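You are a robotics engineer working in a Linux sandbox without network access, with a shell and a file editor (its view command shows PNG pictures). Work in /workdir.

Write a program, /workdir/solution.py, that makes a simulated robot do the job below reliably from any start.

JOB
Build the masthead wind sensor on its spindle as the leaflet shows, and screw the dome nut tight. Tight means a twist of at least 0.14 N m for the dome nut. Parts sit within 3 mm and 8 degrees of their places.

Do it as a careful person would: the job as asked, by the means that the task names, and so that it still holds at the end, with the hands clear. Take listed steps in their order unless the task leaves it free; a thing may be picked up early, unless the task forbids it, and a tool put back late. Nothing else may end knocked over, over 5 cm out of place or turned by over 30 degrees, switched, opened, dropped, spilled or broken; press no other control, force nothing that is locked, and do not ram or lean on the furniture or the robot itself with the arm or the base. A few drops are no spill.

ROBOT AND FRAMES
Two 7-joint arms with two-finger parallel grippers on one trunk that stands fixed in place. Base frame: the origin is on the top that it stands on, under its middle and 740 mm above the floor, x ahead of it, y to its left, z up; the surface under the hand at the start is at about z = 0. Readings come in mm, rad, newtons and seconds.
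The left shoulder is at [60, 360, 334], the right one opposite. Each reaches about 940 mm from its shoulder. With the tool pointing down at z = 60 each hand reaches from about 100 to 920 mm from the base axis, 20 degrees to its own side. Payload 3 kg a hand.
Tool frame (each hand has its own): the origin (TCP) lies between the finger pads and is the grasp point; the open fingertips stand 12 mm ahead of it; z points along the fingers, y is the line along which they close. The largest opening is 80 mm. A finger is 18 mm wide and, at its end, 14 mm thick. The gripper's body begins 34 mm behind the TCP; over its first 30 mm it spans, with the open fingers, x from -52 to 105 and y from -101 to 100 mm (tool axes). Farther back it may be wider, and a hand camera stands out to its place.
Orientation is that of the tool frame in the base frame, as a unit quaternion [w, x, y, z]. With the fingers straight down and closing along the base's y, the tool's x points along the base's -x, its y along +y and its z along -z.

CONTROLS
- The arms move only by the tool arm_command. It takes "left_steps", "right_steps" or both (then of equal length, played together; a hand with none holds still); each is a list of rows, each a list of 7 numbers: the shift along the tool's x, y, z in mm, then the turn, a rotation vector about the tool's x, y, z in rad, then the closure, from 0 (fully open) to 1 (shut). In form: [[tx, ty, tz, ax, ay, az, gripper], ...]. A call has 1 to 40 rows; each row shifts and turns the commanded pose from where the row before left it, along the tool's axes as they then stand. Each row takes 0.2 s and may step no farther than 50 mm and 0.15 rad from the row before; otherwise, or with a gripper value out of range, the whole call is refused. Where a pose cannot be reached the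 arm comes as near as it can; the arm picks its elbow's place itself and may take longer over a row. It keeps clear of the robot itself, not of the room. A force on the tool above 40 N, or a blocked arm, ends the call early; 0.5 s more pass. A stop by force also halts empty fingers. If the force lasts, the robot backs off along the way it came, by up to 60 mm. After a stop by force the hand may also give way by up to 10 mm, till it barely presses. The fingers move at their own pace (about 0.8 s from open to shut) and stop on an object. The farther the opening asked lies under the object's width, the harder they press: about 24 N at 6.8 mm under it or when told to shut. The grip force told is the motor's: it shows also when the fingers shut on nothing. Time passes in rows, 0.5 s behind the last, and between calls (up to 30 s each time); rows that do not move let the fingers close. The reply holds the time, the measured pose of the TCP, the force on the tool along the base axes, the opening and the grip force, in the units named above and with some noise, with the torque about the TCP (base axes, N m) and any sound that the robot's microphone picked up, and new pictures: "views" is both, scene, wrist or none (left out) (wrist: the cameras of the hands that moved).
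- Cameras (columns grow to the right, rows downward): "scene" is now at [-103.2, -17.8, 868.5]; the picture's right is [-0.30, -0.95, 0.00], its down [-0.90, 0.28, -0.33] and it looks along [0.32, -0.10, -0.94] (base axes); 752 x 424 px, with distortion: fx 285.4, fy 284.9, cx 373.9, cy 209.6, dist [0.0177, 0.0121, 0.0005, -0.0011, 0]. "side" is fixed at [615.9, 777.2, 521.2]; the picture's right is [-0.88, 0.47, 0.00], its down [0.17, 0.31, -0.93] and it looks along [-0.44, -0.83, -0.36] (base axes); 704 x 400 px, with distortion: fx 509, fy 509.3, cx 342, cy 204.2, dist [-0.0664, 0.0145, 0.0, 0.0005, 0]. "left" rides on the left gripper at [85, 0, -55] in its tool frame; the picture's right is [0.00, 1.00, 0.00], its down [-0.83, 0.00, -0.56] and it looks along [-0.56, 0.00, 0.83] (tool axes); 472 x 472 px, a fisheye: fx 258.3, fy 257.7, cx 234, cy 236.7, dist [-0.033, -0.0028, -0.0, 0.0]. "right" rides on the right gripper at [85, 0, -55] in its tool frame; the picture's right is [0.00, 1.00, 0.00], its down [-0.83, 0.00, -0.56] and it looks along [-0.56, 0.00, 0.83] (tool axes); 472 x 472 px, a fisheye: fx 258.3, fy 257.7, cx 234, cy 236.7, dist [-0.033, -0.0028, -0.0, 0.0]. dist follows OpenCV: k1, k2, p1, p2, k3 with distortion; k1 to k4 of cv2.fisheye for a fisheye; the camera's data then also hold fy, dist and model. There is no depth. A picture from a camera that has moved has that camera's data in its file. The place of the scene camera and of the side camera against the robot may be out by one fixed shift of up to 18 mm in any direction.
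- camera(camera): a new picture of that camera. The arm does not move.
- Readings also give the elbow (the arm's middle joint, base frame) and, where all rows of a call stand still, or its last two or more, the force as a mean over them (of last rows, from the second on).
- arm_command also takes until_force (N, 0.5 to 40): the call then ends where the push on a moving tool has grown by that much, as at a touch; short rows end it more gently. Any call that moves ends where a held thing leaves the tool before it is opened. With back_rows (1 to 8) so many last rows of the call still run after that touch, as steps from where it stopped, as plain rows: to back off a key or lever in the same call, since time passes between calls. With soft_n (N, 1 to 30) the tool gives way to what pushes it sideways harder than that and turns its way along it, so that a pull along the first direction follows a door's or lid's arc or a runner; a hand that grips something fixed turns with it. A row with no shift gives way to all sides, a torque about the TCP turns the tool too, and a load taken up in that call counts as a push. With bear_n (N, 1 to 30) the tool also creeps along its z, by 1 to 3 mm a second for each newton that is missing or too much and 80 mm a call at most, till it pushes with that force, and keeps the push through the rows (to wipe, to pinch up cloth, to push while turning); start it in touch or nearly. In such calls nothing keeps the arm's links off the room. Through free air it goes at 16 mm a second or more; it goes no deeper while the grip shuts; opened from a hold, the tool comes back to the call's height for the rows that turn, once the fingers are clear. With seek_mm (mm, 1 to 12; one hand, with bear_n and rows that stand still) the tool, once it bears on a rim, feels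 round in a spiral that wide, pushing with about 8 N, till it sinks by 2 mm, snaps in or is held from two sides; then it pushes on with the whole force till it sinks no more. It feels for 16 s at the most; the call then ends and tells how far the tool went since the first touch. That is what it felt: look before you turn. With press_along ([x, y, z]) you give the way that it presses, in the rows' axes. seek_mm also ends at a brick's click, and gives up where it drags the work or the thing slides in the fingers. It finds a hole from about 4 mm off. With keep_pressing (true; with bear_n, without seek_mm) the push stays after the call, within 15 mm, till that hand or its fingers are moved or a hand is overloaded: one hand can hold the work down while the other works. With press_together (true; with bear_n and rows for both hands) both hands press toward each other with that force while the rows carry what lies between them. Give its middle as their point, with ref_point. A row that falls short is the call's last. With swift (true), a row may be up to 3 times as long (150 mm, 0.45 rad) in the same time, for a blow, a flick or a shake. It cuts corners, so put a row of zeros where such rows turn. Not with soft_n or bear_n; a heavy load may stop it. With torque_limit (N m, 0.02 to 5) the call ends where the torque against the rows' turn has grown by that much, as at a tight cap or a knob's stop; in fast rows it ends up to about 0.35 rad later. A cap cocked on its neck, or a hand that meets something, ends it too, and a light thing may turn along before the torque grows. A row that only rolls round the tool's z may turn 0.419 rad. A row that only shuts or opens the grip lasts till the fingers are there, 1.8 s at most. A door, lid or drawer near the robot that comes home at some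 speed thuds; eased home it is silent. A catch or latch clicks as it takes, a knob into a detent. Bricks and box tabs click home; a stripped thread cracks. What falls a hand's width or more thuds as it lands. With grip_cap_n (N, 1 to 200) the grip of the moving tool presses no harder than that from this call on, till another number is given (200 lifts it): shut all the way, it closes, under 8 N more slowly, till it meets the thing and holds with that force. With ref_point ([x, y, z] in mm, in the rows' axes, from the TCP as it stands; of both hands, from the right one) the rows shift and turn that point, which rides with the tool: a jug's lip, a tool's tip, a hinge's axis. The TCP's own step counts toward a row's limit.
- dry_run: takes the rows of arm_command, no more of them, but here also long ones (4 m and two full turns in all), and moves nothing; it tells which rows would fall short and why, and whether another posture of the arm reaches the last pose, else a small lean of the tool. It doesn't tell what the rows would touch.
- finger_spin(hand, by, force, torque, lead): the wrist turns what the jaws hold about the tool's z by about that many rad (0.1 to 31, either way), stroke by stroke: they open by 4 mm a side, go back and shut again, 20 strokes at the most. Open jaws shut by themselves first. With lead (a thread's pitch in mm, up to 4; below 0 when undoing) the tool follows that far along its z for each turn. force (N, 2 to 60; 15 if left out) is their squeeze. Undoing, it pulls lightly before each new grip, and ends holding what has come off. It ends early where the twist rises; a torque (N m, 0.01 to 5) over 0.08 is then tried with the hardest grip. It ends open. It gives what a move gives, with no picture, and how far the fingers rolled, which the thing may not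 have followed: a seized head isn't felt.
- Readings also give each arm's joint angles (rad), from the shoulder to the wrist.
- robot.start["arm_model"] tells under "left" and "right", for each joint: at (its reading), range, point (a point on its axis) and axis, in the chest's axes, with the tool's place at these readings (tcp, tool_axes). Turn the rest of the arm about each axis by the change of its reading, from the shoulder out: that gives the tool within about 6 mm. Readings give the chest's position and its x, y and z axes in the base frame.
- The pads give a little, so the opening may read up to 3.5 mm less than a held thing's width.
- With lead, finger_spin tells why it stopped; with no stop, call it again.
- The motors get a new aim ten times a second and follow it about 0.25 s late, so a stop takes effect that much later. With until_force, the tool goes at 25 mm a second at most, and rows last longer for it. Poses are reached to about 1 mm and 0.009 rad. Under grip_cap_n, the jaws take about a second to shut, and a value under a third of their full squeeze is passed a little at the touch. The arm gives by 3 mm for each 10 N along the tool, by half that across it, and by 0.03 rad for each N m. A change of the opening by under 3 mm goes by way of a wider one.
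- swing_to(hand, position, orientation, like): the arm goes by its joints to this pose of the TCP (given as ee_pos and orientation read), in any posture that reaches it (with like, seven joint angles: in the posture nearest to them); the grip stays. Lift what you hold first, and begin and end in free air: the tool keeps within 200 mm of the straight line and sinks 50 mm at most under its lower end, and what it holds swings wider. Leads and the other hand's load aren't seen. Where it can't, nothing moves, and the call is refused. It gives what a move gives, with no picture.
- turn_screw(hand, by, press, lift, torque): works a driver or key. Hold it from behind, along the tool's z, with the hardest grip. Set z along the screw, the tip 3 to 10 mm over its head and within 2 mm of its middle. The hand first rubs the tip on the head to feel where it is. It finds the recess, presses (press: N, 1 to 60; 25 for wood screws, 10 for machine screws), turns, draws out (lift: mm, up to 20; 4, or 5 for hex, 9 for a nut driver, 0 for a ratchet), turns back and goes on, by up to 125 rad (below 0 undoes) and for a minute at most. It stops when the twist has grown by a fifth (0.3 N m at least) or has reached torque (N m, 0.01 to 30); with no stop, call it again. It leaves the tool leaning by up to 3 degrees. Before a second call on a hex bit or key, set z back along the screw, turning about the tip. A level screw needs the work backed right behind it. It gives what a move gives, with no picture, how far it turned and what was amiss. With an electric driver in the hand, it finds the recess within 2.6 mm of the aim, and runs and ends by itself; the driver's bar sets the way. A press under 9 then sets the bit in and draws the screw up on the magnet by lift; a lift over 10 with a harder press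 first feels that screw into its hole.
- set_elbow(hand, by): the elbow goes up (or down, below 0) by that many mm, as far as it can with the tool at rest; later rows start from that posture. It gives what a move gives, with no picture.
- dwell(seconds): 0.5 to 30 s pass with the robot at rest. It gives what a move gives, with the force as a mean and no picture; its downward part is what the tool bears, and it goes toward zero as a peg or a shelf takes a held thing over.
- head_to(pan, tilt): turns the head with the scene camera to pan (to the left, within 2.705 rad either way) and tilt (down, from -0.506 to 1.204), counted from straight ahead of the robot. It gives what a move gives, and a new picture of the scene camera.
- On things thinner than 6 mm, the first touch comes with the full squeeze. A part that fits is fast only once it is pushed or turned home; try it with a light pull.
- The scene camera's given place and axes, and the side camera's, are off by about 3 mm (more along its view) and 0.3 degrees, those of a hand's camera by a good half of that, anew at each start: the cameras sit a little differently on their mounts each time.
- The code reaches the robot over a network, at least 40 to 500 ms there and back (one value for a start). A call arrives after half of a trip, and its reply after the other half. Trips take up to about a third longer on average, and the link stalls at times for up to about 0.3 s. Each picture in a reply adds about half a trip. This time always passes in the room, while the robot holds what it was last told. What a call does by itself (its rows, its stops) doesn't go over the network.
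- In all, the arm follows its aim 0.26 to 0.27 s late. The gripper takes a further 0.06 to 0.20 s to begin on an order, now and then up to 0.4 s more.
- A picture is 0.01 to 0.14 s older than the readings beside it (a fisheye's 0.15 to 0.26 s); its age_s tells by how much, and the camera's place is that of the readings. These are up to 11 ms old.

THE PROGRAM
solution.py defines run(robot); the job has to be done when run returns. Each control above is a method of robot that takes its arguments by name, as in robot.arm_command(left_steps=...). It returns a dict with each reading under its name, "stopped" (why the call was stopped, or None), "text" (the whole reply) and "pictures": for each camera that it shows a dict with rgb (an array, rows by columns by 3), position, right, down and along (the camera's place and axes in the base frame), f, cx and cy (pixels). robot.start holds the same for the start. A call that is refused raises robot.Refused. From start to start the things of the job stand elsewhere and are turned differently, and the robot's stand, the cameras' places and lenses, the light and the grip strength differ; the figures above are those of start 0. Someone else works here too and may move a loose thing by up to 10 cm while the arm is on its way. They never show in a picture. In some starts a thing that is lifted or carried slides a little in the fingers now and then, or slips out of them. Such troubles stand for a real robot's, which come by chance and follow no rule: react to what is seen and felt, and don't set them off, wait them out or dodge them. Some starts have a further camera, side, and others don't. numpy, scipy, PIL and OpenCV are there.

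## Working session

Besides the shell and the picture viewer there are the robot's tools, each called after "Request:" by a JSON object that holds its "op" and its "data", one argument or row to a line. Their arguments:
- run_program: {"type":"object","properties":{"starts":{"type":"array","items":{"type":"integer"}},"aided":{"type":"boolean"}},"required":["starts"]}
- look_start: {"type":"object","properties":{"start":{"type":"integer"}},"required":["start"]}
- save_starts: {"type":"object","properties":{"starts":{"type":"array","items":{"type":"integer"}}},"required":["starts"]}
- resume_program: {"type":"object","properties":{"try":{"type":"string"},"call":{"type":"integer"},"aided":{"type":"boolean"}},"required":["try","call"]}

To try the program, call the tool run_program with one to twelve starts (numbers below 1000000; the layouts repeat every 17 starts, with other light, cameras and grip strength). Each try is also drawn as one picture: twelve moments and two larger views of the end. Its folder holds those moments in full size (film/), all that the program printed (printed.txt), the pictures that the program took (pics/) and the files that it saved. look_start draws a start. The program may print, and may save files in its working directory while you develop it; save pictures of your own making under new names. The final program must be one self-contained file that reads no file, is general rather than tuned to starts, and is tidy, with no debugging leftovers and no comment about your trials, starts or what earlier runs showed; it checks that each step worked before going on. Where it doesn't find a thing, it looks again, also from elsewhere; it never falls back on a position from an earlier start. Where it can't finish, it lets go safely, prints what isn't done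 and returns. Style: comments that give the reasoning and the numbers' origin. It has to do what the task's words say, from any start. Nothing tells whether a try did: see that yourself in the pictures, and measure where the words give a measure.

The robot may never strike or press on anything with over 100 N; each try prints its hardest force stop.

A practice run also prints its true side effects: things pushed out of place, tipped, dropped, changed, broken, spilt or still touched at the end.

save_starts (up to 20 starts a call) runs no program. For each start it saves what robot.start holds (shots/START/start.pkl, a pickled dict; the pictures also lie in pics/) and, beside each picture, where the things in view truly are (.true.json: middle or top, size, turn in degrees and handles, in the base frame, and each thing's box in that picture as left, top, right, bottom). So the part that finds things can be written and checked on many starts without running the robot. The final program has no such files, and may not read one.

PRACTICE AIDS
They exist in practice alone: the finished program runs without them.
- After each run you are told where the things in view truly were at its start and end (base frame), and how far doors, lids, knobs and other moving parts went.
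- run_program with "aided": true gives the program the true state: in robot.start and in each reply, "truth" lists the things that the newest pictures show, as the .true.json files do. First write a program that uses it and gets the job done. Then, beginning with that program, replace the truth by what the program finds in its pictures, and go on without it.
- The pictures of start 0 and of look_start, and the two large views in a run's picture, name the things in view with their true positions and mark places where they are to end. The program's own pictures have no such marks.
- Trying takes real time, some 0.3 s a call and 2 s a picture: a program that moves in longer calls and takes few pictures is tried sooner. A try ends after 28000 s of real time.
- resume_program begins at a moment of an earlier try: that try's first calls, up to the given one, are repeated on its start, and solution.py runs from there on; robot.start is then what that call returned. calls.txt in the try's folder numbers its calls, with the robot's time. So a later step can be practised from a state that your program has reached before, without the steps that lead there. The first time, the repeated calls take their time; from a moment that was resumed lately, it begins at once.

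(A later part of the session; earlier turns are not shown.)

```bash
cd /workdir; cat src/d_arm.py
```

```text
# ---------------------------------------------------------------------------------------------
# The arms: kinematics, what they must keep clear of, and ways from pose to pose
# ---------------------------------------------------------------------------------------------
# Balls round a gripper (tool frame x, y, z, radius), for its distance from the other arm.
HAND_BALLS = np.array([(0, y, -72, 46) for y in (-75, -25, 25, 75)] + [(0, y, -12, 30) for y in (-45, 0, 45)]
                      + [(90, 0, -68, 26), (45, 0, -85, 20), (-36, 0, -62, 30), (0, 70, -125, 30), (0, -70, -125, 30)], float)
# Elbow-up postures to start the search from; the left arm is the right one's mirror image.
SEEDS = np.array([[*upper, roll, 1.2, spin] for roll, spin in ((0, -0.8), (1.3, -2.3), (-1.3, 0.8)) for upper in (
    (0.5, 0.2, 0.2, 2.3), (1.3, 0.6, -0.8, 2.3), (-0.3, 0.6, 1.0, 2.3), (-0.6, -0.8, 1.5, 2.5), (1.8, -0.8, -1.5, 2.5))])

REST = np.array([-0.65, -0.25, 0., 2.3, 0., 1.1, 0.])       # turned out over its own end of the bench
CRUISE = 32.        # mm: in free air a hand stays over the tallest part, wherever that may have been moved to


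class Arm:
    def __init__(self, name, model, chest):
        self.name, self.side = name, 1 if name == 'left' else -1
        self.at, (self.lo, self.hi) = np.array(model['at']), np.array(model['range']).T
        self.point, self.axis = apply(chest, model['point']), unit(np.array(model['axis']) @ chest[:3, :3].T)
        self.tool = chest @ pose(np.array(model['tool_axes']).T, model['tcp'])
        self.skew = np.cross(np.eye(3), self.axis[:, None])
        # Balls round the links (joint, middle, radius). The forearm's last stretch is cranked inward.
        P, A, tcp, z = self.point, self.axis, self.tool[:3, 3], self.tool[:3, 2]
        up, fore, crank = unit(P[2] - P[1]), A[4] * np.sign(A[4] @ (P[4] - P[3])), -self.side * A[5]
        balls = [(0, P[1] + 60 * A[1], 72), (0, P[1] - 60 * A[1], 72), (1, P[1] + 110 * up, 66), (1, P[1] + 200 * up, 66),
                 (2, P[1] + 265 * up, 66), (2, P[3] + 55 * A[3], 62), (2, P[3] - 55 * A[3], 62), (3, P[4] - 325 * fore, 66),
                 (4, P[4] - 260 * fore, 62), (4, P[4] - 200 * fore + 15 * crank, 62), (4, P[4] - 140 * fore + 65 * crank, 48),
                 (4, P[4] - 70 * fore + 85 * crank, 45), (4, P[4] + 75 * crank, 60), (5, P[4], 60),
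                 (5, tcp - 207 * z, 52), (5, tcp - 250 * z, 54), (6, tcp - 160 * z, 48)]
        self.link_balls = len(balls)
        balls += [(6, apply(self.tool, b[:3]), b[3]) for b in HAND_BALLS]
        self.ball_joint, self.ball_middle, self.radius = [np.array(c) for c in zip(*balls)]
        self.closure = 0.
        self.seat = np.zeros(6)                             # how its camera's seat differs from the nominal one
        self.part, self.held, self.width = None, None, 0.   # what it holds, that thing's pose in the tool, its width
        self.exit = None                                    # the pose to back out to from a tight place
        self.claim = None                                   # postures that the other arm must leave room for
        self.shunned = []                                   # postures that the robot refused to swing to
        self.trail = []                                     # the last postures that it has come by

    def frames(self, q):
        d = (np.atleast_2d(q) - self.at)[..., None, None]
        R = np.eye(3) + np.sin(d) * self.skew + (1 - np.cos(d)) * (self.skew @ self.skew)
        F = np.zeros(R.shape[:2] + (4, 4))
        F[..., :3, :3], F[..., :3, 3], F[..., 3, 3] = R, self.point - (R @ self.point[..., None])[..., 0], 1
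        for j in range(1, 7):
            F[:, j] = F[:, j - 1] @ F[:, j]
        return F

    def fk(self, q):
        return self.frames(q)[:, 6] @ self.tool

    def balls(self, q):
        F = self.frames(q)[:, self.ball_joint]
        return (F[..., :3, :3] @ self.ball_middle[..., None])[..., 0] + F[..., :3, 3]

    def gap_to(self, middles, radius, parked=False):
        """The least distance of each set of balls from this arm, as it stands or is about to move."""
        return np.min([(norm(middles[:, :, None] - own, axis=-1) - radius[:, None] - self.radius).min((1, 2))
                       for own in self.balls(REST if parked else self.q if self.claim is None else self.claim)], 0)

    def gap_beside(self, path, other_q):
        """Like gap_to along a path, for hands that are meant to meet: they count only at its end."""
        gaps = norm(self.balls(path)[:, :, None] - self.other.balls(other_q), axis=-1) - self.radius[:, None] - self.other.radius
        gaps[:-1, self.link_balls - 1:, self.link_balls - 1:] = np.inf
        return min(gaps.min() - 5, gaps[-1].min() - 20)

    def slack(self, q):
        return np.minimum(q - self.lo, self.hi - q).min(-1)

    def ik(self, T, q, rounds, shun_limits=0.):
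        """Damped least squares, many poses at once. Without shun_limits it moves the joints least,
        as the robot does in rows. 300 mm weigh as much as 1 rad."""
        q, T = np.array(np.atleast_2d(q), float), T.reshape(-1, 4, 4)
        for it in range(rounds + 1):
            F = self.frames(q)
            now = F[:, 6] @ self.tool
            e = np.c_[(T[:, :3, 3] - now[:, :3, 3]) / 300, rotvec(T[:, :3, :3] @ now[:, :3, :3].transpose(0, 2, 1))]
            miss = norm(e, axis=1)
            if it == rounds or (miss.max() < 1e-4 and not shun_limits):
                return q, miss
            axis = (F[..., :3, :3] @ self.axis[..., None])[..., 0]
            point = (F[..., :3, :3] @ self.point[..., None])[..., 0] + F[..., :3, 3]
            J = np.concatenate([np.cross(axis, now[:, None, :3, 3] - point) / 300, axis], 2)
            e *= np.minimum(1, 0.5 / (miss + 1e-9))[:, None]
            push = shun_limits * (it < rounds - 4) * (np.exp((self.lo - q) / 0.25) - np.exp((q - self.hi) / 0.25))
            free = np.ones_like(q)
            for _ in range(2):          # a second time without the joints that press on their stops
                Jf = J * free[..., None]
                Jt = Jf.transpose(0, 2, 1)
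                dq = free * push + (Jf @ np.linalg.solve(Jt @ Jf + 1e-3 * np.eye(6), e[..., None] - Jt @ push[..., None]))[..., 0]
                free = free * ~(((q >= self.hi) & (dq > 0)) | ((q <= self.lo) & (dq < 0)))
                if free.all():
                    break
            q = np.clip(q + dq * np.minimum(1, 0.5 / (np.abs(dq).max(1) + 1e-9))[:, None], self.lo, self.hi)

    def follow(self, q, poses):
        """The postures that straight rows through these poses lead to; None if they can't be followed."""
        out, T = [q], self.fk(q)[0]
        for goal in poses:
            w, d = rotvec(T[:3, :3].T @ goal[:3, :3]), goal[:3, 3] - T[:3, 3]
            n = int(max(norm(d) / 12, norm(w) / 0.07)) + 1
            for a in np.arange(1, n + 1) / n:
                (q,), miss = self.ik(pose(T[:3, :3] @ rot(w * a), T[:3, 3] + a * d), out[-1], 4)
                if miss[0] > 3e-3 or self.slack(q) < 0.04 or np.abs(q - out[-1]).max() > 0.35:
                    return None
                out.append(q)
            T = goal
        return np.array(out)


class Room:
    """Named clouds of points, each with the margin that is to be kept from it."""

    def __init__(self):
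        self.things, self.merged = {}, {}

    def put(self, name, points, margin):
        self.things[name], self.merged = (np.asarray(points, float), margin), {}

    def forget(self, name):
        self.things.pop(name, None)
        self.merged = {}

    def cloud(self, skip=()):
        if skip not in self.merged:
            use = [thing for name, thing in self.things.items() if name not in skip]
            points = np.vstack([p for p, _ in use])
            self.merged[skip] = points, np.concatenate([np.full(len(p), float(m)) for p, m in use]), cKDTree(points)
        return self.merged[skip]

    def hand_gap(self, T, opening, skip=(), far=12., floor=0.):
        """How far a gripper at each of these poses is from breaking a margin (mm, at most `far`)."""
        (points, margins, _), (mid, half), T = self.cloud(skip), hand_boxes(opening), T.reshape(-1, 4, 4)
        corners = (mid[:, None] + half[:, None] * CORNERS).reshape(-1, 3)
        height = T[:, 2, :3] @ corners.T + T[:, 2, 3:] - floor
        # The fingertips are meant to come close to the bench; the rest keeps 3 mm off.
        gap = np.where(corners[:, 2] > -10, 8 * height - 4, height - 3).min(1, initial=far)
        centre = T[:, :3, 3] - 70 * T[:, :3, 2]
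        for first in range(0, len(T), 100):
            c = centre[first:first + 100]
            i, j = np.nonzero((c * c).sum(1)[:, None] + (points * points).sum(1) - 2 * c @ points.T < (135 + far + margins) ** 2)
            i += first
            local = np.einsum('nk,nkj->nj', points[j] - T[i, :3, 3], T[i, :3, :3]).astype(np.float32)
            least = np.full(len(i), 1e3, np.float32)
            for m, h in zip(mid.astype(np.float32), half.astype(np.float32)):
                x, y, z = (np.abs(local - m) - h).T
                outside = np.sqrt(np.maximum(x, 0) ** 2 + np.maximum(y, 0) ** 2 + np.maximum(z, 0) ** 2)
                least = np.minimum(least, outside + np.minimum(np.maximum(np.maximum(x, y), z), 0))
            np.minimum.at(gap, i, least - margins[j])
        return gap

    def ball_gap(self, middles, radius, skip=()):
        _, margins, tree = self.cloud(skip)
        d, j = tree.query(middles.reshape(-1, 3), distance_upper_bound=140)
        d = (d - np.append(margins, 0)[j]).reshape(middles.shape[:-1])
        return (np.minimum(d, middles[..., 2]) - radius).min(-1)


class Setback(Exception):
    """A step didn't go as planned; the caller looks again and tries anew."""


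class Mover:
    def __init__(self, robot):
        self.robot, self.room, self.random = robot, Room(), np.random.default_rng(0)
        chest = pose(np.array(robot.start['chest axes']).T, robot.start['chest position'])
        self.arms = self.left, self.right = [Arm(n, robot.start['arm_model'][n], chest) for n in ('left', 'right')]
        self.left.other, self.right.other = self.right, self.left
        self.note(robot.start, *self.arms)
        # The robot's own fixed parts: the camera stand between the arms, its head, the arms' feet.
        # The robot itself lets no hand come nearer to a foot than about 24 mm.
        self.room.put('stand', np.vstack([tube_cloud((0, 0, 0), (0, 0, 66), 49, 8), tube_cloud((0, 0, 66), (0, 0, 90), 34, 10),
                                          box_cloud((-118, 72), (-26, 26), (90, 107), 7), tube_cloud((-5, 0, 107), (-140, 0, 800), 20, 14)]), 3.5)
        self.room.put('head', tube_cloud((-90, 0, 780), (-90, 0, 1000), 130, 40), 20)
        for name, y in (('left foot', 360), ('right foot', -360)):
            self.room.put(name, np.vstack([tube_cloud((60, y, 0), (60, y, 140), 76, 14), tube_cloud((60, y, 140), (60, y, 230), 58, 16),
                                           box_cloud((-95, 60), (y - 96, y + 96), (0, 60), 20)]), 24)

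    def note(self, reply, *unsure):
        """Take in a reply's readings. Rows go on from the commanded pose (`aim`), not from the
        measured one (`T`); where the robot chose its own end, the measured pose stands in for it."""
        for arm in self.arms:
            if arm.name + '_ee_pos' in reply:
                w, x, y, z = reply[arm.name + '_orientation']
                arm.T = pose(Rotation.from_quat([x, y, z, w]).as_matrix(), reply[arm.name + '_ee_pos'])
                arm.q, arm.opening = np.array(reply[arm.name + '_joint angles']), reply[arm.name + '_opening']
                arm.torque = np.array(reply[arm.name + '_torque'])
                arm.force = np.array(reply[arm.name + '_force'])  #D
                if arm in unsure:
                    arm.aim = arm.T
        return reply

    def pictures(self, *arms):
        """A picture is up to 0.26 s old, so the arms rest first; their readings then place the cameras."""
        self.note(self.robot.dwell(seconds=0.5))
        grippers = [(a.T, a.opening) for a in self.arms]
        links = [ball for a in self.arms for ball in zip(a.balls(a.q)[0, :a.link_balls], a.radius)]
        return [View(self.robot.camera(camera=a.name)['pictures'][a.name], a.T @ CAMERA, a.seat, grippers, links) for a in arms]

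    # -- clearance ----------------------------------------------------------------------------
    def arm_gap(self, arm, q, parked=False):
        """The least distance of the links from the room, the arm's own shoulder and the other arm
        (as it stands, or as it would stand if parked)."""
        C, r, n = arm.balls(q), arm.radius, arm.link_balls
        gaps = [self.room.ball_gap(C[:, 2:8], r[2:8] + 6, (arm.name + ' foot',)), self.room.ball_gap(C[:, 8:n], r[8:n] + 3),
                (norm(C[:, 12:, None] - C[:, None, :4], axis=-1) - r[12:, None] - r[:4]).min((1, 2)) - 10,
                # Nothing is known of the room beyond the bench, so the arm stays over it.
                (np.minimum(np.minimum(C[..., 0] + 330, 800 - C[..., 0]), 860 - np.abs(C[..., 1])) - r).min(1),
                arm.other.gap_to(C, r, parked) - 15]
        return np.min(gaps + [100 * norm(np.atleast_2d(q) - bad, axis=1) - 25 for bad in arm.shunned], 0)

    def gap(self, arm, q):
        T = arm.fk(q)
        gap = np.minimum(self.arm_gap(arm, q), self.room.hand_gap(T, arm.opening, floor=CRUISE))
        if arm.part:
            load = apply(arm.held, arm.part.shape.cloud[::2]) @ T[:, :3, :3].transpose(0, 2, 1) + T[:, None, :3, 3]
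            gap = np.min([gap, self.room.ball_gap(load, 3.), load[..., 2].min(1) - CRUISE, arm.other.gap_to(load[:, ::4], np.zeros(1))], 0)
        return gap

    def postures(self, arm, T, parked=False):
        """For each pose the best posture and its cost (infinite where there is none): near the
        present one, off the joints' stops, well clear of things, the elbow high and the wrist bent."""
        _, first, again = np.unique(np.round(T.reshape(-1, 16), 2) + 0., axis=0, return_index=True, return_inverse=True)
        # Few poses get more seeds: in a tight spot, the elbow's place decides.
        T, more = T.reshape(-1, 4, 4)[first], np.tile(SEEDS, (min(4, 30 // len(first)), 1))
        seeds = np.vstack([arm.q, SEEDS, np.clip(more + self.random.normal(0, 0.5, more.shape), arm.lo, arm.hi)])
        q, miss = arm.ik(np.repeat(T, len(seeds), 0), np.tile(seeds, (len(T), 1)), 28, 0.4)
        slack, cost = arm.slack(q), np.full(len(q), np.inf)
        ok = np.flatnonzero((miss < 2e-3) & (slack > 0.08) & (q[:, 3] > 0.7))      # not stretched straight
        if len(ok):
            gap, elbow = self.arm_gap(arm, q[ok], parked), arm.balls(q[ok])[:, 5:7, 2].mean(1)
            cost[ok] = np.where(gap > 3, 0.25 * np.abs(q[ok] - arm.q).max(1) + 4 * np.maximum(0, 0.4 - slack[ok])
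                                + np.maximum(0, 30 - gap) / 30 + np.maximum(0, 560 - elbow) / 250 + np.clip(0.4 - q[ok, 5], 0, 0.6), np.inf)
        best = (cost.reshape(len(T), -1).argmin(1) + len(seeds) * np.arange(len(T)))[again.ravel()]
        return q[best], cost[best]

    # -- ways through free air ----------------------------------------------------------------
    def clear_along(self, arm, q, ends):
        """A way keeps 10 mm beyond all margins, save near an end that is tighter than that itself."""
        for part in (q[2::5], q):       # a quick look first
            if len(part):
                p = arm.fk(part)[:, :3, 3]
                need = np.min([np.minimum(10, gap - 1 + 0.1 * norm(p - end, axis=1)) for end, gap in ends], 0)
                if (self.gap(arm, part) < need).any():
                    return False
        return True

    def route(self, arm, goal):
        """The shortest chain of straight joint moves to the goal, checked lazily. Ways over the two
        ends and back along the arm's trail are tried first, then ever more random postures near those."""
        ends = [(arm.fk(q)[0, :3, 3], self.gap(arm, q)[0]) for q in (arm.q, goal)]
        nodes, known = [arm.q, goal], {}
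        for attempt in range(5):
            if attempt == 1:
                nodes += arm.trail
                for q in (arm.q, goal):
                    T = arm.fk(q)[0]
                    away = np.array([G for d in (60, 140, 240, 340) for G in (shift(0, 0, d) @ T, T @ shift(0, 0, -d))])
                    found, miss = arm.ik(away, np.tile(q, (len(away), 1)), 15, 0.2)
                    nodes += list(found[(miss < 1e-2) & (arm.slack(found) > 0.08)])
            elif attempt > 1:
                a, b = np.array(nodes)[self.random.integers(len(nodes), size=(2, 60 * attempt))]
                q = a + (b - a) * self.random.random((len(a), 1)) + self.random.normal(0, 0.12 * attempt, a.shape)
                q = np.clip(q, arm.lo + 0.15, arm.hi - 0.15)
                nodes += list(q[(self.gap(arm, q) > 10) & (arm.fk(q)[:, 2, 2] < 0.3)][:12 * attempt])
            Q = np.array(nodes)
            P = arm.fk(Q)[:, :3, 3]
            cost = norm(Q[:, None] - Q, axis=2) + norm(P[:, None] - P, axis=2) / 150 + 0.3
            for _ in range(40 * attempt + 1):
                heap, done = [(0., [0])], set()
                while heap and heap[0][1][-1] != 1:
                    c, path = heapq.heappop(heap)
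                    if path[-1] not in done:
                        done.add(path[-1])
                        for j in set(range(len(Q))) - done:
                            if known.get(frozenset((path[-1], j)), True):
                                heapq.heappush(heap, (c + cost[path[-1], j], path + [j]))
                if not heap:
                    break
                path = heap[0][1]
                for i, j in zip(path, path[1:]):
                    if frozenset((i, j)) not in known:
                        steps = np.linspace(Q[i], Q[j], int(np.abs(Q[j] - Q[i]).max() / 0.035) + 2)
                        known[frozenset((i, j))] = self.clear_along(arm, steps, ends)
                    if not known[frozenset((i, j))]:
                        break
                else:
                    return Q[path]
        return None

    def swing(self, arm, q, T, halvings=3):
        """False if the robot refuses. With a nearly straight wrist it finds only short ways."""
        x, y, z, w = Rotation.from_matrix(T[:3, :3]).as_quat()
        try:
            reply = self.robot.swing_to(hand=arm.name, position=T[:3, 3].tolist(), orientation=[w, x, y, z], like=q.tolist())
        except self.robot.Refused:
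            print('REFUSED', arm.name, halvings, arm.q, q, arm.other.q)  #D
            if not halvings:
                arm.shunned.append(q)
                return False
            half = (arm.q + q) / 2
            return self.swing(arm, half, arm.fk(half)[0], halvings - 1) and self.swing(arm, q, T, halvings - 1)
        arm.aim = T
        self.note(reply, *(self.arms if reply['stopped'] else ()))
        self.feel(arm)
        if reply['stopped']:
            raise Setback(reply['stopped'])
        return True

    def travel(self, arm, q, T):
        """Go to pose T in posture q; False if no way is found. Swings are kept short (1.2 rad), so
        that the robot's own way is the one that was checked. A hand in a tight place never swings."""
        for _ in range(3):
            path = self.route(arm, q) if arm.exit is None and self.arm_gap(arm, q)[0] > 0 else None
            if path is None:
                break
            arm.trail = [*arm.trail, *path[:-1]][-6:]
            stops = [s for a, b in zip(path, path[1:]) for s in np.linspace(a, b, int(np.abs(b - a).max() / 1.2) + 2)[1:]]
            if all(self.swing(arm, s, arm.fk(s)[0]) for s in stops[:-1]) and self.swing(arm, q, T):
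                return True
        return False

    def go_to_best(self, arm, poses, costs):
        """Travel to the best of these poses that can be reached; False if there is none."""
        order = np.argsort(costs, kind='stable')
        for first in range(0, min(len(order), 400), 20):
            batch = order[first:first + 20]
            q, cost = self.postures(arm, poses[batch])
            if any(np.isfinite(cost[i]) and self.travel(arm, q[i], poses[batch[i]]) for i in np.argsort(cost + costs[batch])[:4]):
                return True
        return False

    def park(self, arm):
        """If the other arm bars the way, that one goes first."""
        for mover in (arm, arm.other, arm):
            if (np.abs(mover.q - REST).max() < 0.3 or self.travel(mover, REST, mover.fk(REST)[0])) and mover is arm:
                return
        raise Setback(f'no way to park the {arm.name} arm')

    # -- rows ---------------------------------------------------------------------------------
    def feel(self, arm):
        """The pads give by up to 3.5 mm; jaws that have closed farther have lost what they held."""
        if arm.part and arm.opening < arm.width - 4.5:
            part, arm.part = arm.part, None
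            part.T, part.sure = arm.T @ arm.held, False
            raise Setback(f'the {part.name} slipped out of the fingers')

    def command(self, arm, rows, **options):
        """True if the rows ran to their end."""
        for first in range(0, len(rows), 40):
            reply = self.robot.arm_command(**{arm.name + '_steps': rows[first:first + 40]}, views='none', **options)
            self.note(reply, *([arm] if reply['stopped'] else []))
            self.feel(arm)
            if reply['stopped']:
                return False
        return True

    def move(self, arm, goal, step=20., spin=0.14, **options):
        w, d = rotvec(arm.aim[:3, :3].T @ goal[:3, :3]), goal[:3, 3] - arm.aim[:3, 3]
        n = int(max(norm(d) / step, norm(w) / spin)) + 1
        rows = [[*((arm.aim[:3, :3] @ rot(w * i / n)).T @ d / n).tolist(), *(w / n).tolist(), arm.closure] for i in range(n)]
        arm.aim = goal
        return self.command(arm, rows, **options)

    def glide(self, arm, goal, **options):
        """A straight move that is to meet nothing."""
        if not self.move(arm, goal, **options) or apart(arm.T, goal)[0] > 4:
            arm.aim = arm.T
            raise Setback(f'the {arm.name} hand was held up on its way')

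    def grip(self, arm, opening):
        closure = float(np.clip(1 - opening / 80, 0, 1))
        if closure != arm.closure:
            arm.closure = closure
            self.command(arm, [[0.] * 6 + [closure]])
```

```bash
cd /workdir; cat src/e_look.py
```

```text
# ---------------------------------------------------------------------------------------------
# Looking: where the things are, and where a camera has to be to see them
# ---------------------------------------------------------------------------------------------
BENCH = (30, -590), (720, 590)       # the corners of the stretch of bench that is searched
KIT = ('vane hub', 'nose weight', 'tail fin', 'spacer collar', 'cup hub', 'cup arm 1', 'cup arm 2', 'cup arm 3', 'dome nut')


class Part:
    def __init__(self, name):
        self.name, self.kind = name, name.rstrip(' 123')
        self.shape, self.T = SHAPES[self.kind], None
        self.mounted = False
        self.hub, self.socket, self.seated = None, None, None       # a mounted arm's hub, socket, and pose on that hub
        self.worth = 0.         # how well the pictures showed it
        self.sure = False       # its pose is good enough to plan a grasp by

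    @property
    def middle(self):
        return apply(self.T, self.shape.mid)


class Watcher(Mover):
    def __init__(self, robot):
        super().__init__(robot)
        self.parts, self.base, self.fixtures = {name: Part(name) for name in KIT}, None, []

    def set_part(self, part, T):
        part.T = T
        if T is None:
            self.room.forget(part.name)
        else:
            self.room.put(part.name, apply(T, part.shape.cloud), 2.5)

    def set_base(self, T):
        self.base = T
        self.room.put('base', apply(T, np.vstack([box_cloud((-42, 42), (-50, 50), (0, 5.2), 5), tube_cloud((0, 0, 5), (0, 0, HOUSING_TOP), 19.5, 4)])), 2.5)
        self.room.put('spindle', apply(T, tube_cloud((0, 0, HOUSING_TOP), (0, 0, SPINDLE_TOP), 4, 3)), 2.5)

    def blockers(self, *save):
        return [(BASE, self.base)] + self.fixtures + [(p.shape, p.T) for p in self.parts.values() if p not in save and p.T is not None]

    def loose_parts(self):
        return [p for p in self.parts.values() if not p.mounted]

    # -- taking the cameras somewhere ---------------------------------------------------------
    def vantage(self, arm, point, rate, distances, skip=()):
        """Take the hand's camera to the place round `point` that rate(azimuth, elevation, distance,
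        roll) finds cheapest, among those with a free line of sight. False if there is none."""
        wishes = np.array([(a, e, d, r) for a in range(-180, 180, 15) for d in distances
                           for e, r in ((15, 180), (28, 180), (42, 180), (56, 180), (72, 180), (85, 0), (65, 0), (45, 0))])
        poses = np.array([eye_pose(point, *w) for w in wishes])
        eyes = (poses @ CAMERA)[:, :3, 3]
        sight = point + np.linspace(0.25, 0.9, 14)[:, None] * (eyes - point)[:, None]
        hand = HAND_BALLS[:, :3] @ poses[:, :3, :3].transpose(0, 2, 1) + poses[:, None, :3, 3]
        ok = np.flatnonzero((self.room.ball_gap(sight, 6., skip) > 0) & (arm.other.gap_to(hand, HAND_BALLS[:, 3]) > 18))
        ok = ok[self.room.hand_gap(poses[ok], arm.opening, floor=CRUISE) > 8]
        costs = np.array([rate(*w) for w in wishes[ok]])
        return self.go_to_best(arm, poses[ok], costs)

    def sweep(self, spots):
        """Pictures of the bench: each hand looks at these spots (x, y, elevation, distance) on its own side."""
        views = []
        for arm in self.arms if self.left.T[0, 3] > self.right.T[0, 3] else self.arms[::-1]:
            self.park(arm.other)
            for x, y, elevation, distance in spots:
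                wishes = [(a, more) for more in (0, 70, 140) for a in (0, -45, 45, -90)]
                poses = np.array([eye_pose(np.array([x, arm.side * y, 0.]), arm.side * a, elevation, distance + more) for a, more in wishes])
                ok = self.room.hand_gap(poses, arm.opening) > 8
                if self.go_to_best(arm, poses[ok], np.array([abs(a) / 90 + more / 50 for a, more in wishes])[ok]):
                    views += self.pictures(arm)
        return views

    def close_ups(self, point, wishes, skip, distances=(150, 190, 250, 320)):
        """Pictures of a point by the nearer hand, one for each wished elevation, from sides well apart."""
        for arm in sorted(self.arms, key=lambda a: -a.side * point[1]):
            self.park(arm.other)
            views = []
            for elevation in wishes:
                def rate(a, e, d, r):
                    way = (eye_pose(point, a, e, d, r) @ CAMERA)[:3, 3] - point
                    return abs(e - elevation) / 25 + d / 70 + sum(max(0, 60 - angle(way, v.T[:3, 3] - point)) / 12 for v in views)
                if self.vantage(arm, point, rate, distances, skip):
                    views += self.pictures(arm)
            if len(views) == len(wishes):
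                return views
        raise Setback('no place to look from')

    # -- finding things -----------------------------------------------------------------------
    def find_fixtures(self, views):
        """The leaflet, the base and the racks. Nothing is kept unless all of them are seen."""
        plan, half_turn, found = BenchPlan(views, *BENCH), np.arange(-90, 90, 5), []
        # Of the leaflet only the foot is matched, which lies in the same place for every view.
        for shape, solid, turns in ((LEAFLET, block((0, 70), (-210, 210), (0, 1), 'plain'), np.arange(-45, 46, 3)),
                                    (BASE, block((-42, 42), (-50, 50), (0, 5), 'plain'), half_turn),
                                    *[(rack, rack.solids[0], half_turn) for rack in RACKS[::-1]]):
            fits = [(share, *fit(shape, T, views, (6, 6, 0.01, 0.01, 0.01, 4), COARSE, found))
                    for share, T in plan.candidates([solid], np.eye(4), turns, 2)]
            share, T, score = max(fits, key=lambda f: f[0] + f[2])
            if share + score < 0.75:
                return False
            found.append((shape, T))
            plan.take_out(shape, T)
        (_, leaflet), (_, base), *racks = found
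        self.fixtures = [(LEAFLET, leaflet)] + racks
        self.set_base(base)
        self.room.put('racks', np.vstack([apply(T, box_cloud(*np.c_[s.corners.min(0), s.corners.max(0)], 5)) for s, T in racks]), 3)
        side = np.vstack([np.linspace((0, 0), (152, 263), 30), np.linspace((152, 263), (193, 0), 8)])
        self.room.put('leaflet', apply(leaflet, [(x, y, z) for x, z in side for y in range(-210, 211, 10)]), 9)
        return True

    def settle(self, kind, T, views, blockers, rounds=COARSE):
        """Fit a loose part near pose T, in the four nearest views that show it. It is taken to lie
        flat unless the pictures speak against that: it may lean on the base plate or a neighbour."""
        shape, keys = SHAPES[kind], apply(T, SHAPES[kind].cloud[::20])
        views = sorted((v for v in views if v.shows(keys, blockers).mean() > 0.5), key=lambda v: norm(v.T[:3, 3] - T[:3, 3]))[:4]
        T, score = fit(shape, laid_flat(kind, T), views, (4, 4, 0.1, 0.5, 0.5, 12), rounds, blockers)
        if kind in SOCKETS and score > 0.2:
            T, score = best_fit(shape, socket_turns(kind, T), views, (1, 1, 0.1, 0.1, 0.1, 12), blockers, COARSE[2:])
        if len(views) > 1 and score > 0.2:
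            tilted, better = fit(shape, T, views, (3, 3, 3, 12, 12, 8), rounds, blockers)
            if better > score + 0.07:
                return tilted, better
        return T, score

    def likeliest(self, kind, plan, close):
        """(worth, pose, usual) of the place where the plan's views best show a part of that kind.
        In far views the unusual ways of lying are hard to tell, so they count less."""
        guesses, best, tries = [], (0., None, False), 5 if close else 3
        for k, rest in enumerate(RESTS[kind]):
            turns = [0] if kind in ROUND and abs(rest[2, 2]) > 0.99 else np.arange(0, 360, 12)
            guesses += [(0.7 * share - (k > 0) * (0.05 if close else 0.15), k, T)
                        for share, T in plan.candidates(SHAPES[kind].solids, rest, turns, tries) if share > 0.1]
        for share, k, T in sorted(guesses, key=lambda g: -g[0])[:2 * tries]:
            if share + 0.8 > best[0]:       # edge scores hardly exceed 0.8
                T, score = self.settle(kind, T, plan.views, plan.blockers, COARSE if close else COARSE[1:])
                if share + score > best[0]:
                    best = share + score, T, k == 0
        return best

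    def find_parts(self, views, parts, around=None, reach=0.):
        """Place those of the parts that these views show, on the whole bench or (from close views)
        within reach of a point; return the others. In shade white passes for grey and grey for black,
        so the most certain part is placed first, and its spot is then closed to the others."""
        close = around is not None
        plan = BenchPlan(views, *((around[:2] - reach, around[:2] + reach) if close else BENCH), self.blockers(*parts))
        missing, options = list(parts), {}
        for shape, T in plan.blockers[1:]:
            if shape not in RACKS:
                plan.take_out(shape, T)
        if self.parts['tail fin'] in parts:         # it stands in a rack; for the others the racks are left out
            options['tail fin'] = self.likeliest('tail fin', plan, close)
        for shape, T in self.fixtures[1:]:
            plan.take_out(shape, T)
        while missing:
            options = {kind: options.get(kind) or self.likeliest(kind, plan, close) for kind in dict.fromkeys(p.kind for p in missing)}
            part = max(missing, key=lambda p: options[p.kind][0])
            worth, T, usual = options.pop(part.kind)
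            if worth < 0.65:        # true parts come to 0.9 and more, chance likenesses to 0.6
                break
            self.set_part(part, T)
            plan.take_out(part.shape, T)
            part.worth, part.sure = worth, close or (usual and worth > 1.)
            missing.remove(part)
            options = {kind: o for kind, o in options.items() if o[1] is None or norm(apply(o[1], SHAPES[kind].mid) - part.middle) > 60}
        return missing

    def calibrate(self):
        """Each camera sits a millimetre or two off its nominal place, which is more than the play of
        a bore on the spindle. Pictures of the base from several sides tell the seats and the base's pose."""
        found, views = [], {}
        for arm in sorted(self.arms, key=lambda a: -np.abs(a.q - REST).max()):
            self.park(arm.other)
            views[arm], centre = [], apply(self.base, (0, 0, 70))
            for wish in ((-80, 56, 180), (-135, 28, 180), (-30, 28, 180), (-100, 45, 0)):
                def rate(a, e, d, r):
                    return (abs(wrap(a - arm.side * wish[0])) + 2 * abs(e - wish[1]) + abs(r - wish[2]) / 3 + d / 3) / 40
                if self.vantage(arm, centre, rate, (170, 210), ('base', 'spindle')):
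                    views[arm] += self.pictures(arm)
            T, score = fit(BASE, self.base, views[arm], (8, 8, 0.01, 0.01, 0.01, 5), COARSE + FINE, self.blockers()[1:], arm.seat)
            print('cal', arm.name, len(views[arm]), round(score, 2), T[:2, 3], arm.seat[:3], deg(arm.seat[3:]))  #D
            if len(views[arm]) < 3 or score < 0.5:
                raise Setback('the base was not seen well enough')
            found.append(T)
        self.set_base(shift(*np.mean([T[:2, 3] for T in found], 0), 0) @ turn(EZ, heading(sum(T[:3, 0] for T in found))))
        for arm in self.arms:
            fit(BASE, self.base, views[arm], (0.01,) * 6, FINE, self.blockers()[1:], arm.seat)
        return views[self.left] + views[self.right]

    def search(self, parts):
        """Look over the whole bench from 270 mm up, and for what is missing again from other spots.
        Until the parts are found the hands keep over the tallest one, the fin in its rack."""
        self.room.put('unseen', box_cloud((150, 700), (-600, 600), (64, 65), 25), 10)
        views = []
        try:
            for spots in (((400, 150, 85, 270), (500, 360, 85, 270), (280, 400, 85, 270), (170, 130, 85, 270)),
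                          ((620, 400, 70, 330), (300, 540, 85, 330), (60, 190, 85, 330), (330, 30, 85, 300))):
                views += self.sweep(spots)
                dump(self, 'search', views)  #D
                missing = self.find_parts(views, parts)
                print('search', '; '.join(f'{p.name} {p.middle[:2].round()} {p.worth:.2f}' for p in parts if p.T is not None), 'missing', [p.name for p in missing])  #D
                if not missing and min(p.worth for p in parts) > 0.8:
                    break
        finally:
            self.room.forget('unseen')
        for part in missing:
            self.set_part(part, None)
        return views

    def survey(self):
        # Until the leaflet is found, the hands keep over its height wherever it could stand.
        self.room.put('unseen', box_cloud((330, 800), (-450, 450), (0, 275), 30), 10)
        views = []
        for spots in (((500, 170, 65, 460), (230, 200, 85, 410)), ((600, 330, 55, 520), (300, 40, 85, 450), (230, 400, 85, 420))):
            views += self.sweep(spots)
            if self.find_fixtures(views):
                break
        else:
            raise Setback('the base, the leaflet or a rack is not to be seen')
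        views += self.search(self.loose_parts())
        views += self.calibrate()
        for view in views:
            view.T = view.mount @ twist(view.seat)
        for part in self.loose_parts():
            if part.T is not None:
                self.set_part(part, self.settle(part.kind, part.T, views, self.blockers(part), COARSE[1:])[0])
        for part in self.loose_parts():
            # What touches something else may lean on it, or have been mixed up with it.
            part.sure = part.sure and (part.kind == 'tail fin' or self.room.cloud((part.name,))[2].query(apply(part.T, part.shape.cloud))[0].min() > 6)
        return views

    def inspect(self, part):
        """Find the part anew in two close pictures. Look-alikes next to it are found anew with it."""
        point = part.middle
        others = [p for p in self.loose_parts() if p is not part and p.T is not None and norm(p.middle - point) < 75
                  and p.shape.solids[0].colour == part.shape.solids[0].colour]
        views = self.close_ups(point, (72, 50), tuple(p.name for p in (part, *others)))
        dump(self, 'inspect', views)  #D
        # Whoever moves a thing takes it 100 mm at most; 50 more take in all of its outline.
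        for p in self.find_parts(views, [part, *others], point, 150.):
            p.sure = False
        return part.sure
```

```bash
cd /workdir; cat src/a_geom.py src/b_shapes.py
```

```text
import collections
import functools
import heapq

import cv2
import numpy as np
from scipy.spatial import cKDTree
from scipy.spatial.transform import Rotation

# ---------------------------------------------------------------------------------------------
# Poses: 4 x 4 matrices, in mm and rad
# ---------------------------------------------------------------------------------------------
rad, deg, norm = np.radians, np.degrees, np.linalg.norm
EX, EY, EZ = np.eye(3)


def unit(v):
    v = np.asarray(v, float)
    return v / (norm(v, axis=-1, keepdims=True) + 1e-12)


def rot(v):
    return cv2.Rodrigues(np.asarray(v, float))[0]


def rotvec(R):
    return Rotation.from_matrix(R).as_rotvec()


def pose(R, p=(0, 0, 0)):
    T = np.eye(4)
    T[:3, :3], T[:3, 3] = R, p
    return T


def shift(x, y, z):
    return pose(np.eye(3), (x, y, z))


def up(height):
    return shift(0, 0, height)


def turn(axis, degrees):
    return pose(rot(np.asarray(axis, float) * rad(degrees)))


def twist(v):
    return pose(rot(v[3:]), v[:3])


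def inv(T):
    return pose(T[:3, :3].T, -T[:3, :3].T @ T[:3, 3])


def apply(T, points):
    return np.asarray(points, float) @ T[:3, :3].T + T[:3, 3]


def heading(v):
    return deg(np.arctan2(v[1], v[0]))


def wrap(a, period=360.):
    return (a + period / 2) % period - period / 2


def angle(a, b):
    return deg(np.arccos(np.clip(unit(a) @ unit(b), -1, 1)))


def swivel(a, b):
    """The smallest turn that takes direction a to direction b."""
    return turn(unit(np.cross(a, b) + 1e-9 * EX), angle(a, b))


def apart(A, B, point=(0, 0, 0)):
    """How far a point of a thing lies apart in two poses (mm), and the angle between them (degrees)."""
    return norm(apply(A, point) - apply(B, point)), deg(norm(rotvec(A[:3, :3].T @ B[:3, :3])))


def about(point, T):
    return shift(*point) @ T @ shift(*-np.asarray(point, float))


def box_cloud(x, y, z, step):
    grid = [np.linspace(a, b, max(2, int(np.ceil((b - a) / step)) + 1)) for a, b in (x, y, z)]
    P = np.stack(np.meshgrid(*grid, indexing='ij'), -1)
    inner = np.zeros(P.shape[:3], bool)
    inner[1:-1, 1:-1, 1:-1] = True
    return P[~inner]


def tube_cloud(a, b, radius, step):
    a, b = np.asarray(a, float), np.asarray(b, float)
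    R = swivel(EZ, b - a)[:3, :3]

    def ring(r):
        t = np.linspace(0, 2 * np.pi, max(4, int(np.ceil(2 * np.pi * r / step))), endpoint=False)
        return r * np.c_[np.cos(t), np.sin(t), 0 * t] @ R.T
    wall = [ring(radius) + c for c in np.linspace(a, b, int(np.ceil(norm(b - a) / step)) + 1)]
    return np.vstack(wall + [ring(r) + c for r in np.arange(radius - step, 0, -step) for c in (a, b)])


# ---------------------------------------------------------------------------------------------
# Shapes: each thing is a few convex solids. Their edges are fitted to the pictures, and points
# on their skins are what the hands keep clear of.
# ---------------------------------------------------------------------------------------------
class Solid:
    """A convex solid lofted through rings of points. One ring alone is an outline on a face."""

    def __init__(self, rings, colour=None, crease=25):
        rings = np.asarray(rings, float)
        count, after = rings.shape[1], np.roll(rings, -1, 1)
        self.rings, self.colour, self.crease = rings, colour, crease
        self.corners, self.flat = rings.reshape(-1, 3), len(rings) == 1
        mid = self.corners.mean(0)
        cap = unit(np.cross(rings[0] - rings[0].mean(0), after[0] - rings[0].mean(0)).sum(0))
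        if self.flat:
            a, b = rings[0], after[0]
            n1 = n2 = np.tile(cap, (count, 1))
            outward = unit(np.cross(b - a, cap))
        else:
            side = unit(np.cross(after[1:] - rings[:-1], rings[1:] - after[:-1]))
            side *= np.sign(((rings[:-1] - mid) * side).sum(-1))[..., None]
            cap = cap * np.sign((rings[0, 0] - mid) @ cap)
            faces = np.concatenate([np.tile(cap, (1, count, 1)), side, np.tile(-cap, (1, count, 1))])
            a, b, n1, n2 = [np.concatenate(pair).reshape(-1, 3) for pair in (
                (rings, rings[:-1]), (after, rings[1:]), (faces[:-1], side), (faces[1:], np.roll(side, 1, 1)))]
            outward = unit(n1 + n2)
            self.normals = np.vstack([side.reshape(-1, 3), cap, -cap])
            self.offsets = (self.normals * np.vstack([rings[:-1].reshape(-1, 3), rings[0, 0], rings[-1, 0]])).sum(1)
            self.mid, self.reach = mid, norm(self.corners - mid, axis=1).max()
        # A sample every 1.5 mm is one every 3 px in a close picture.
        length = norm(b - a, axis=1)
        n = np.maximum(1, np.round(length / 1.5)).astype(int)
        i = np.repeat(np.arange(len(n)), n)
        along = (np.arange(len(i)) - np.repeat(np.cumsum(n) - n, n) + 0.5) / n[i]
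        sharp = self.flat | ((n1 * n2).sum(1) < np.cos(rad(crease)))
        self.samples = (a[i] + (b - a)[i] * along[:, None], ((b - a) / n[:, None])[i], n1[i], n2[i], outward[i],
                        sharp[i], np.full(len(i), self.flat and colour == 'hole'))

    def moved(self, T):
        return Solid(apply(T, self.rings), self.colour, self.crease)

    def hides(self, eye, points):
        hidden = np.zeros(len(points), bool)
        if self.flat:
            return hidden
        near = np.flatnonzero(norm(np.cross(unit(points - eye), self.mid - eye), axis=1) < self.reach)
        a = points[near] @ self.normals.T - self.offsets + 0.05
        b = self.normals @ eye - self.offsets + 0.05
        t = a / (a - b + 1e-12)
        enter = np.where((a > 0) & (b <= 0), t, 0).max(1, initial=0)
        leave = np.where((a <= 0) & (b > 0), t, 1).min(1, initial=1)
        hidden[near] = (enter < leave) & ~((a > 0) & (b > 0)).any(1)
        return hidden


def block(x, y, z, colour):
    return Solid([[(x[0], y[0], h), (x[1], y[0], h), (x[1], y[1], h), (x[0], y[1], h)] for h in z], colour)


def lathe(profile, colour, T=np.eye(4), sides=36, crease=25):
    a = np.arange(sides) * 2 * np.pi / sides
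    return Solid(apply(T, [np.c_[r * np.cos(a), r * np.sin(a), np.full(sides, h)] for r, h in profile]), colour, crease)


class Shape:
    def __init__(self, *solids):
        self.solids = solids
        self.points, self.step, self.n1, self.n2, self.outward, self.sharp, self.hole = [
            np.concatenate(c) for c in zip(*(s.samples for s in solids))]
        self.owner = np.concatenate([np.full(len(s.samples[0]), i) for i, s in enumerate(solids)])
        self.corners = np.vstack([s.corners for s in solids])
        self.mid = (self.corners.min(0) + self.corners.max(0)) / 2
        skin = np.vstack([self.corners, self.points])
        self.cloud = skin[np.unique(np.round(skin / 3), axis=0, return_index=True)[1]]

    def edges_seen(self, eye):
        """The samples on the contour, and on creases whose two faces both show."""
        to_eye = unit(eye - self.points)
        f1, f2 = (self.n1 * to_eye).sum(1), (self.n2 * to_eye).sum(1)
        i = np.flatnonzero(((f1 > 0) != (f2 > 0)) | (self.sharp & (f1 > 0.15) & (f2 > 0.15)))
        for k, solid in enumerate(self.solids):
            i = i[(self.owner[i] == k) | ~solid.hides(eye, self.points[i])]
        return i


# The kit's sizes, measured in close pictures. A round part has its origin in the middle of its
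# underside. A pegged part has it at the root of its peg, with x along its bar and z up, so that
# it is seated when its origin lies in the mouth of a socket.
HUB_RADIUS, HUB_DECK, HUB_HEIGHT, COLLAR_HEIGHT = 21.5, 19.7, 28.8, 16.
SOCKET_RADIUS = 13.7          # from the spindle to the middle of a socket
PEG_LENGTH = 14.
HOUSING_TOP, SPINDLE_TOP = 62., 148.
CUP_MIDDLE = np.array([42.75, 3.85, 4.1])
CUP_RADIUS = 19.


def hub_shape(sockets, colour):
    mouth = [(SOCKET_RADIUS + x, y, HUB_DECK) for x, y in ((-5.8, -4.9), (5.8, -4.9), (5.8, 4.9), (-5.8, 4.9))]
    return Shape(lathe([(HUB_RADIUS, 0), (HUB_RADIUS, HUB_DECK)], colour),
                 lathe([(7.7, HUB_DECK), (7.7, HUB_HEIGHT)], colour, sides=24),
                 lathe([(4.2, HUB_HEIGHT)], 'hole', sides=16), lathe([(4.6, 0)], 'hole', turn(EX, 180), sides=16),
                 *[Solid([apply(turn(EZ, 360 * k / sockets), mouth)], 'hole') for k in range(sockets)])


def cup_shape():
    T = shift(*CUP_MIDDLE) @ turn(EX, -90)      # the cup opens toward the part's y
    a = rad([84, 70, 56, 42, 28, 14, 0])
    return Shape(block((-4.4, 24.5), (-3.6, 3.6), (0, 7.7), 'black'), block((-4.4, 4.4), (-3.6, 3.6), (-14, 0), 'black'),
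                 lathe(CUP_RADIUS * np.c_[np.cos(a), -np.sin(a)], 'black', T, sides=30), lathe([(17.3, 0)], 'hole', T))


def nose_shape():
    bullet = [(7.2, 25.9), (7.3, 28.4), (7.2, 40.2), (4.5, 46.9), (1.7, 52.3)]
    return Shape(block((-4.4, 25.9), (-4, 4), (0, 7.2), 'grey'), block((-4.4, 4.4), (-4, 4), (-14.4, 0), 'grey'),
                 lathe(bullet, 'yellow', shift(0, 0, 3.5) @ turn(EY, 90), sides=20, crease=50))


def fin_shape():
    blade = [(70.5, -2.7), (112.2, -18.6), (120.9, -18.6), (120.9, 37), (108.5, 37), (70.5, 9)]
    return Shape(block((-4.4, 76.3), (-4, 4), (0, 7), 'orange'), block((-4.4, 4.4), (-4, 4), (-14.4, 0), 'orange'),
                 Solid([[(x, y, z) for x, z in blade] for y in (-1.2, 1.2)], 'orange'))


SHAPES = {
    'vane hub': hub_shape(2, 'grey'), 'cup hub': hub_shape(3, 'black'),
    'nose weight': nose_shape(), 'tail fin': fin_shape(), 'cup arm': cup_shape(),
    'spacer collar': Shape(lathe([(18.9, 0), (18.9, COLLAR_HEIGHT)], 'blue'), lathe([(4.2, COLLAR_HEIGHT)], 'hole', sides=16),
                           lathe([(4.2, 0)], 'hole', turn(EX, 180), sides=16)),
    'dome nut': Shape(lathe([(18.2, 0), (18.2, 12.5), (15.1, 17.9)], 'white'), lathe([(4.2, 0)], 'hole', turn(EX, 180), sides=16)),
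}
ROUND = ('vane hub', 'spacer collar', 'cup hub', 'dome nut')
SOCKETS = {'vane hub': 2, 'cup hub': 3}
BASE = Shape(Solid([[(x, y, 4.7) for x, y in ((-42, -50), (42, -50), (42, 50), (-42, 50))]]),
             lathe([(18.2, 36.5), (19.2, 37.5), (19.2, HOUSING_TOP - 1.8), (17.7, HOUSING_TOP - 0.3)], 'white', crease=60),
             lathe([(3.95, HOUSING_TOP), (3.95, SPINDLE_TOP - 1.5), (3.1, SPINDLE_TOP - 0.2)], 'grey', sides=20, crease=80))
# The two wooden racks, and the leaflet: a 420 mm wide sheet that leans back by 30 degrees on its prop.
RACKS = [Shape(block((-11, 11), (-half, half), (0, 22), 'wood')) for half in (50, 80)]
LEAFLET = Shape(Solid([[(0, y, 0), (193, y, 0), (152, y, 263)] for y in (-210, 210)], 'paper'))


def lying(shape, R):
    """The pose in which a shape, turned by R, rests on the bench with its middle over the origin."""
    return shift(*-apply(R, shape.mid)[:2], -apply(R, shape.corners)[:, 2].min()) @ R


# The ways in which each part comes to rest, the usual one first. The fin's is in its rack.
RESTS = {kind: [lying(SHAPES[kind], R) for R in turns] for kind, turns in {
    'vane hub': (turn(EX, 0), turn(EX, 180), turn(EX, 147), turn(EX, 90)),
    'cup hub': (turn(EX, 0), turn(EX, 180), turn(EX, 147), turn(EX, 90)),
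    'spacer collar': (turn(EX, 0), turn(EX, 90)),
    'dome nut': (turn(EX, 0), turn(EX, 180), turn(EX, 90)),
    'cup arm': (turn(EY, -14) @ turn(EX, 88), turn(EX, -90)),
    'nose weight': (turn(EY, 16.5), turn(EY, -1) @ turn(EX, 79), turn(EY, -1) @ turn(EX, -79)),
    'tail fin': (turn(EY, 2.3), turn(EX, 90), turn(EX, -90))}.items()}
RESTS['tail fin'][0][2, 3] = 26.7


def laid_flat(kind, T):
    """Pose T, put into the way of resting that is nearest to it."""
    mid, upright = SHAPES[kind].mid, T[2, :3]
    if kind in ROUND:       # only the slant of its axis counts
        rest = min(RESTS[kind], key=lambda R: abs(R[2, 2] - upright[2]))
        upright = np.r_[unit(upright[:2] + 1e-9) * norm(rest[2, :2]), rest[2, 2]]
    else:
        rest = min(RESTS[kind], key=lambda R: angle(R[2, :3], upright))
        upright = rest[2, :3]
    R = swivel(T[:3, :3] @ upright, EZ) @ pose(T[:3, :3])
    return shift(*apply(T, mid)[:2], apply(rest, mid)[2]) @ R @ shift(*-mid)


def socket_turns(kind, T):
    return [T @ turn(EZ, a) for a in range(0, 360 // SOCKETS[kind], 20)]
```

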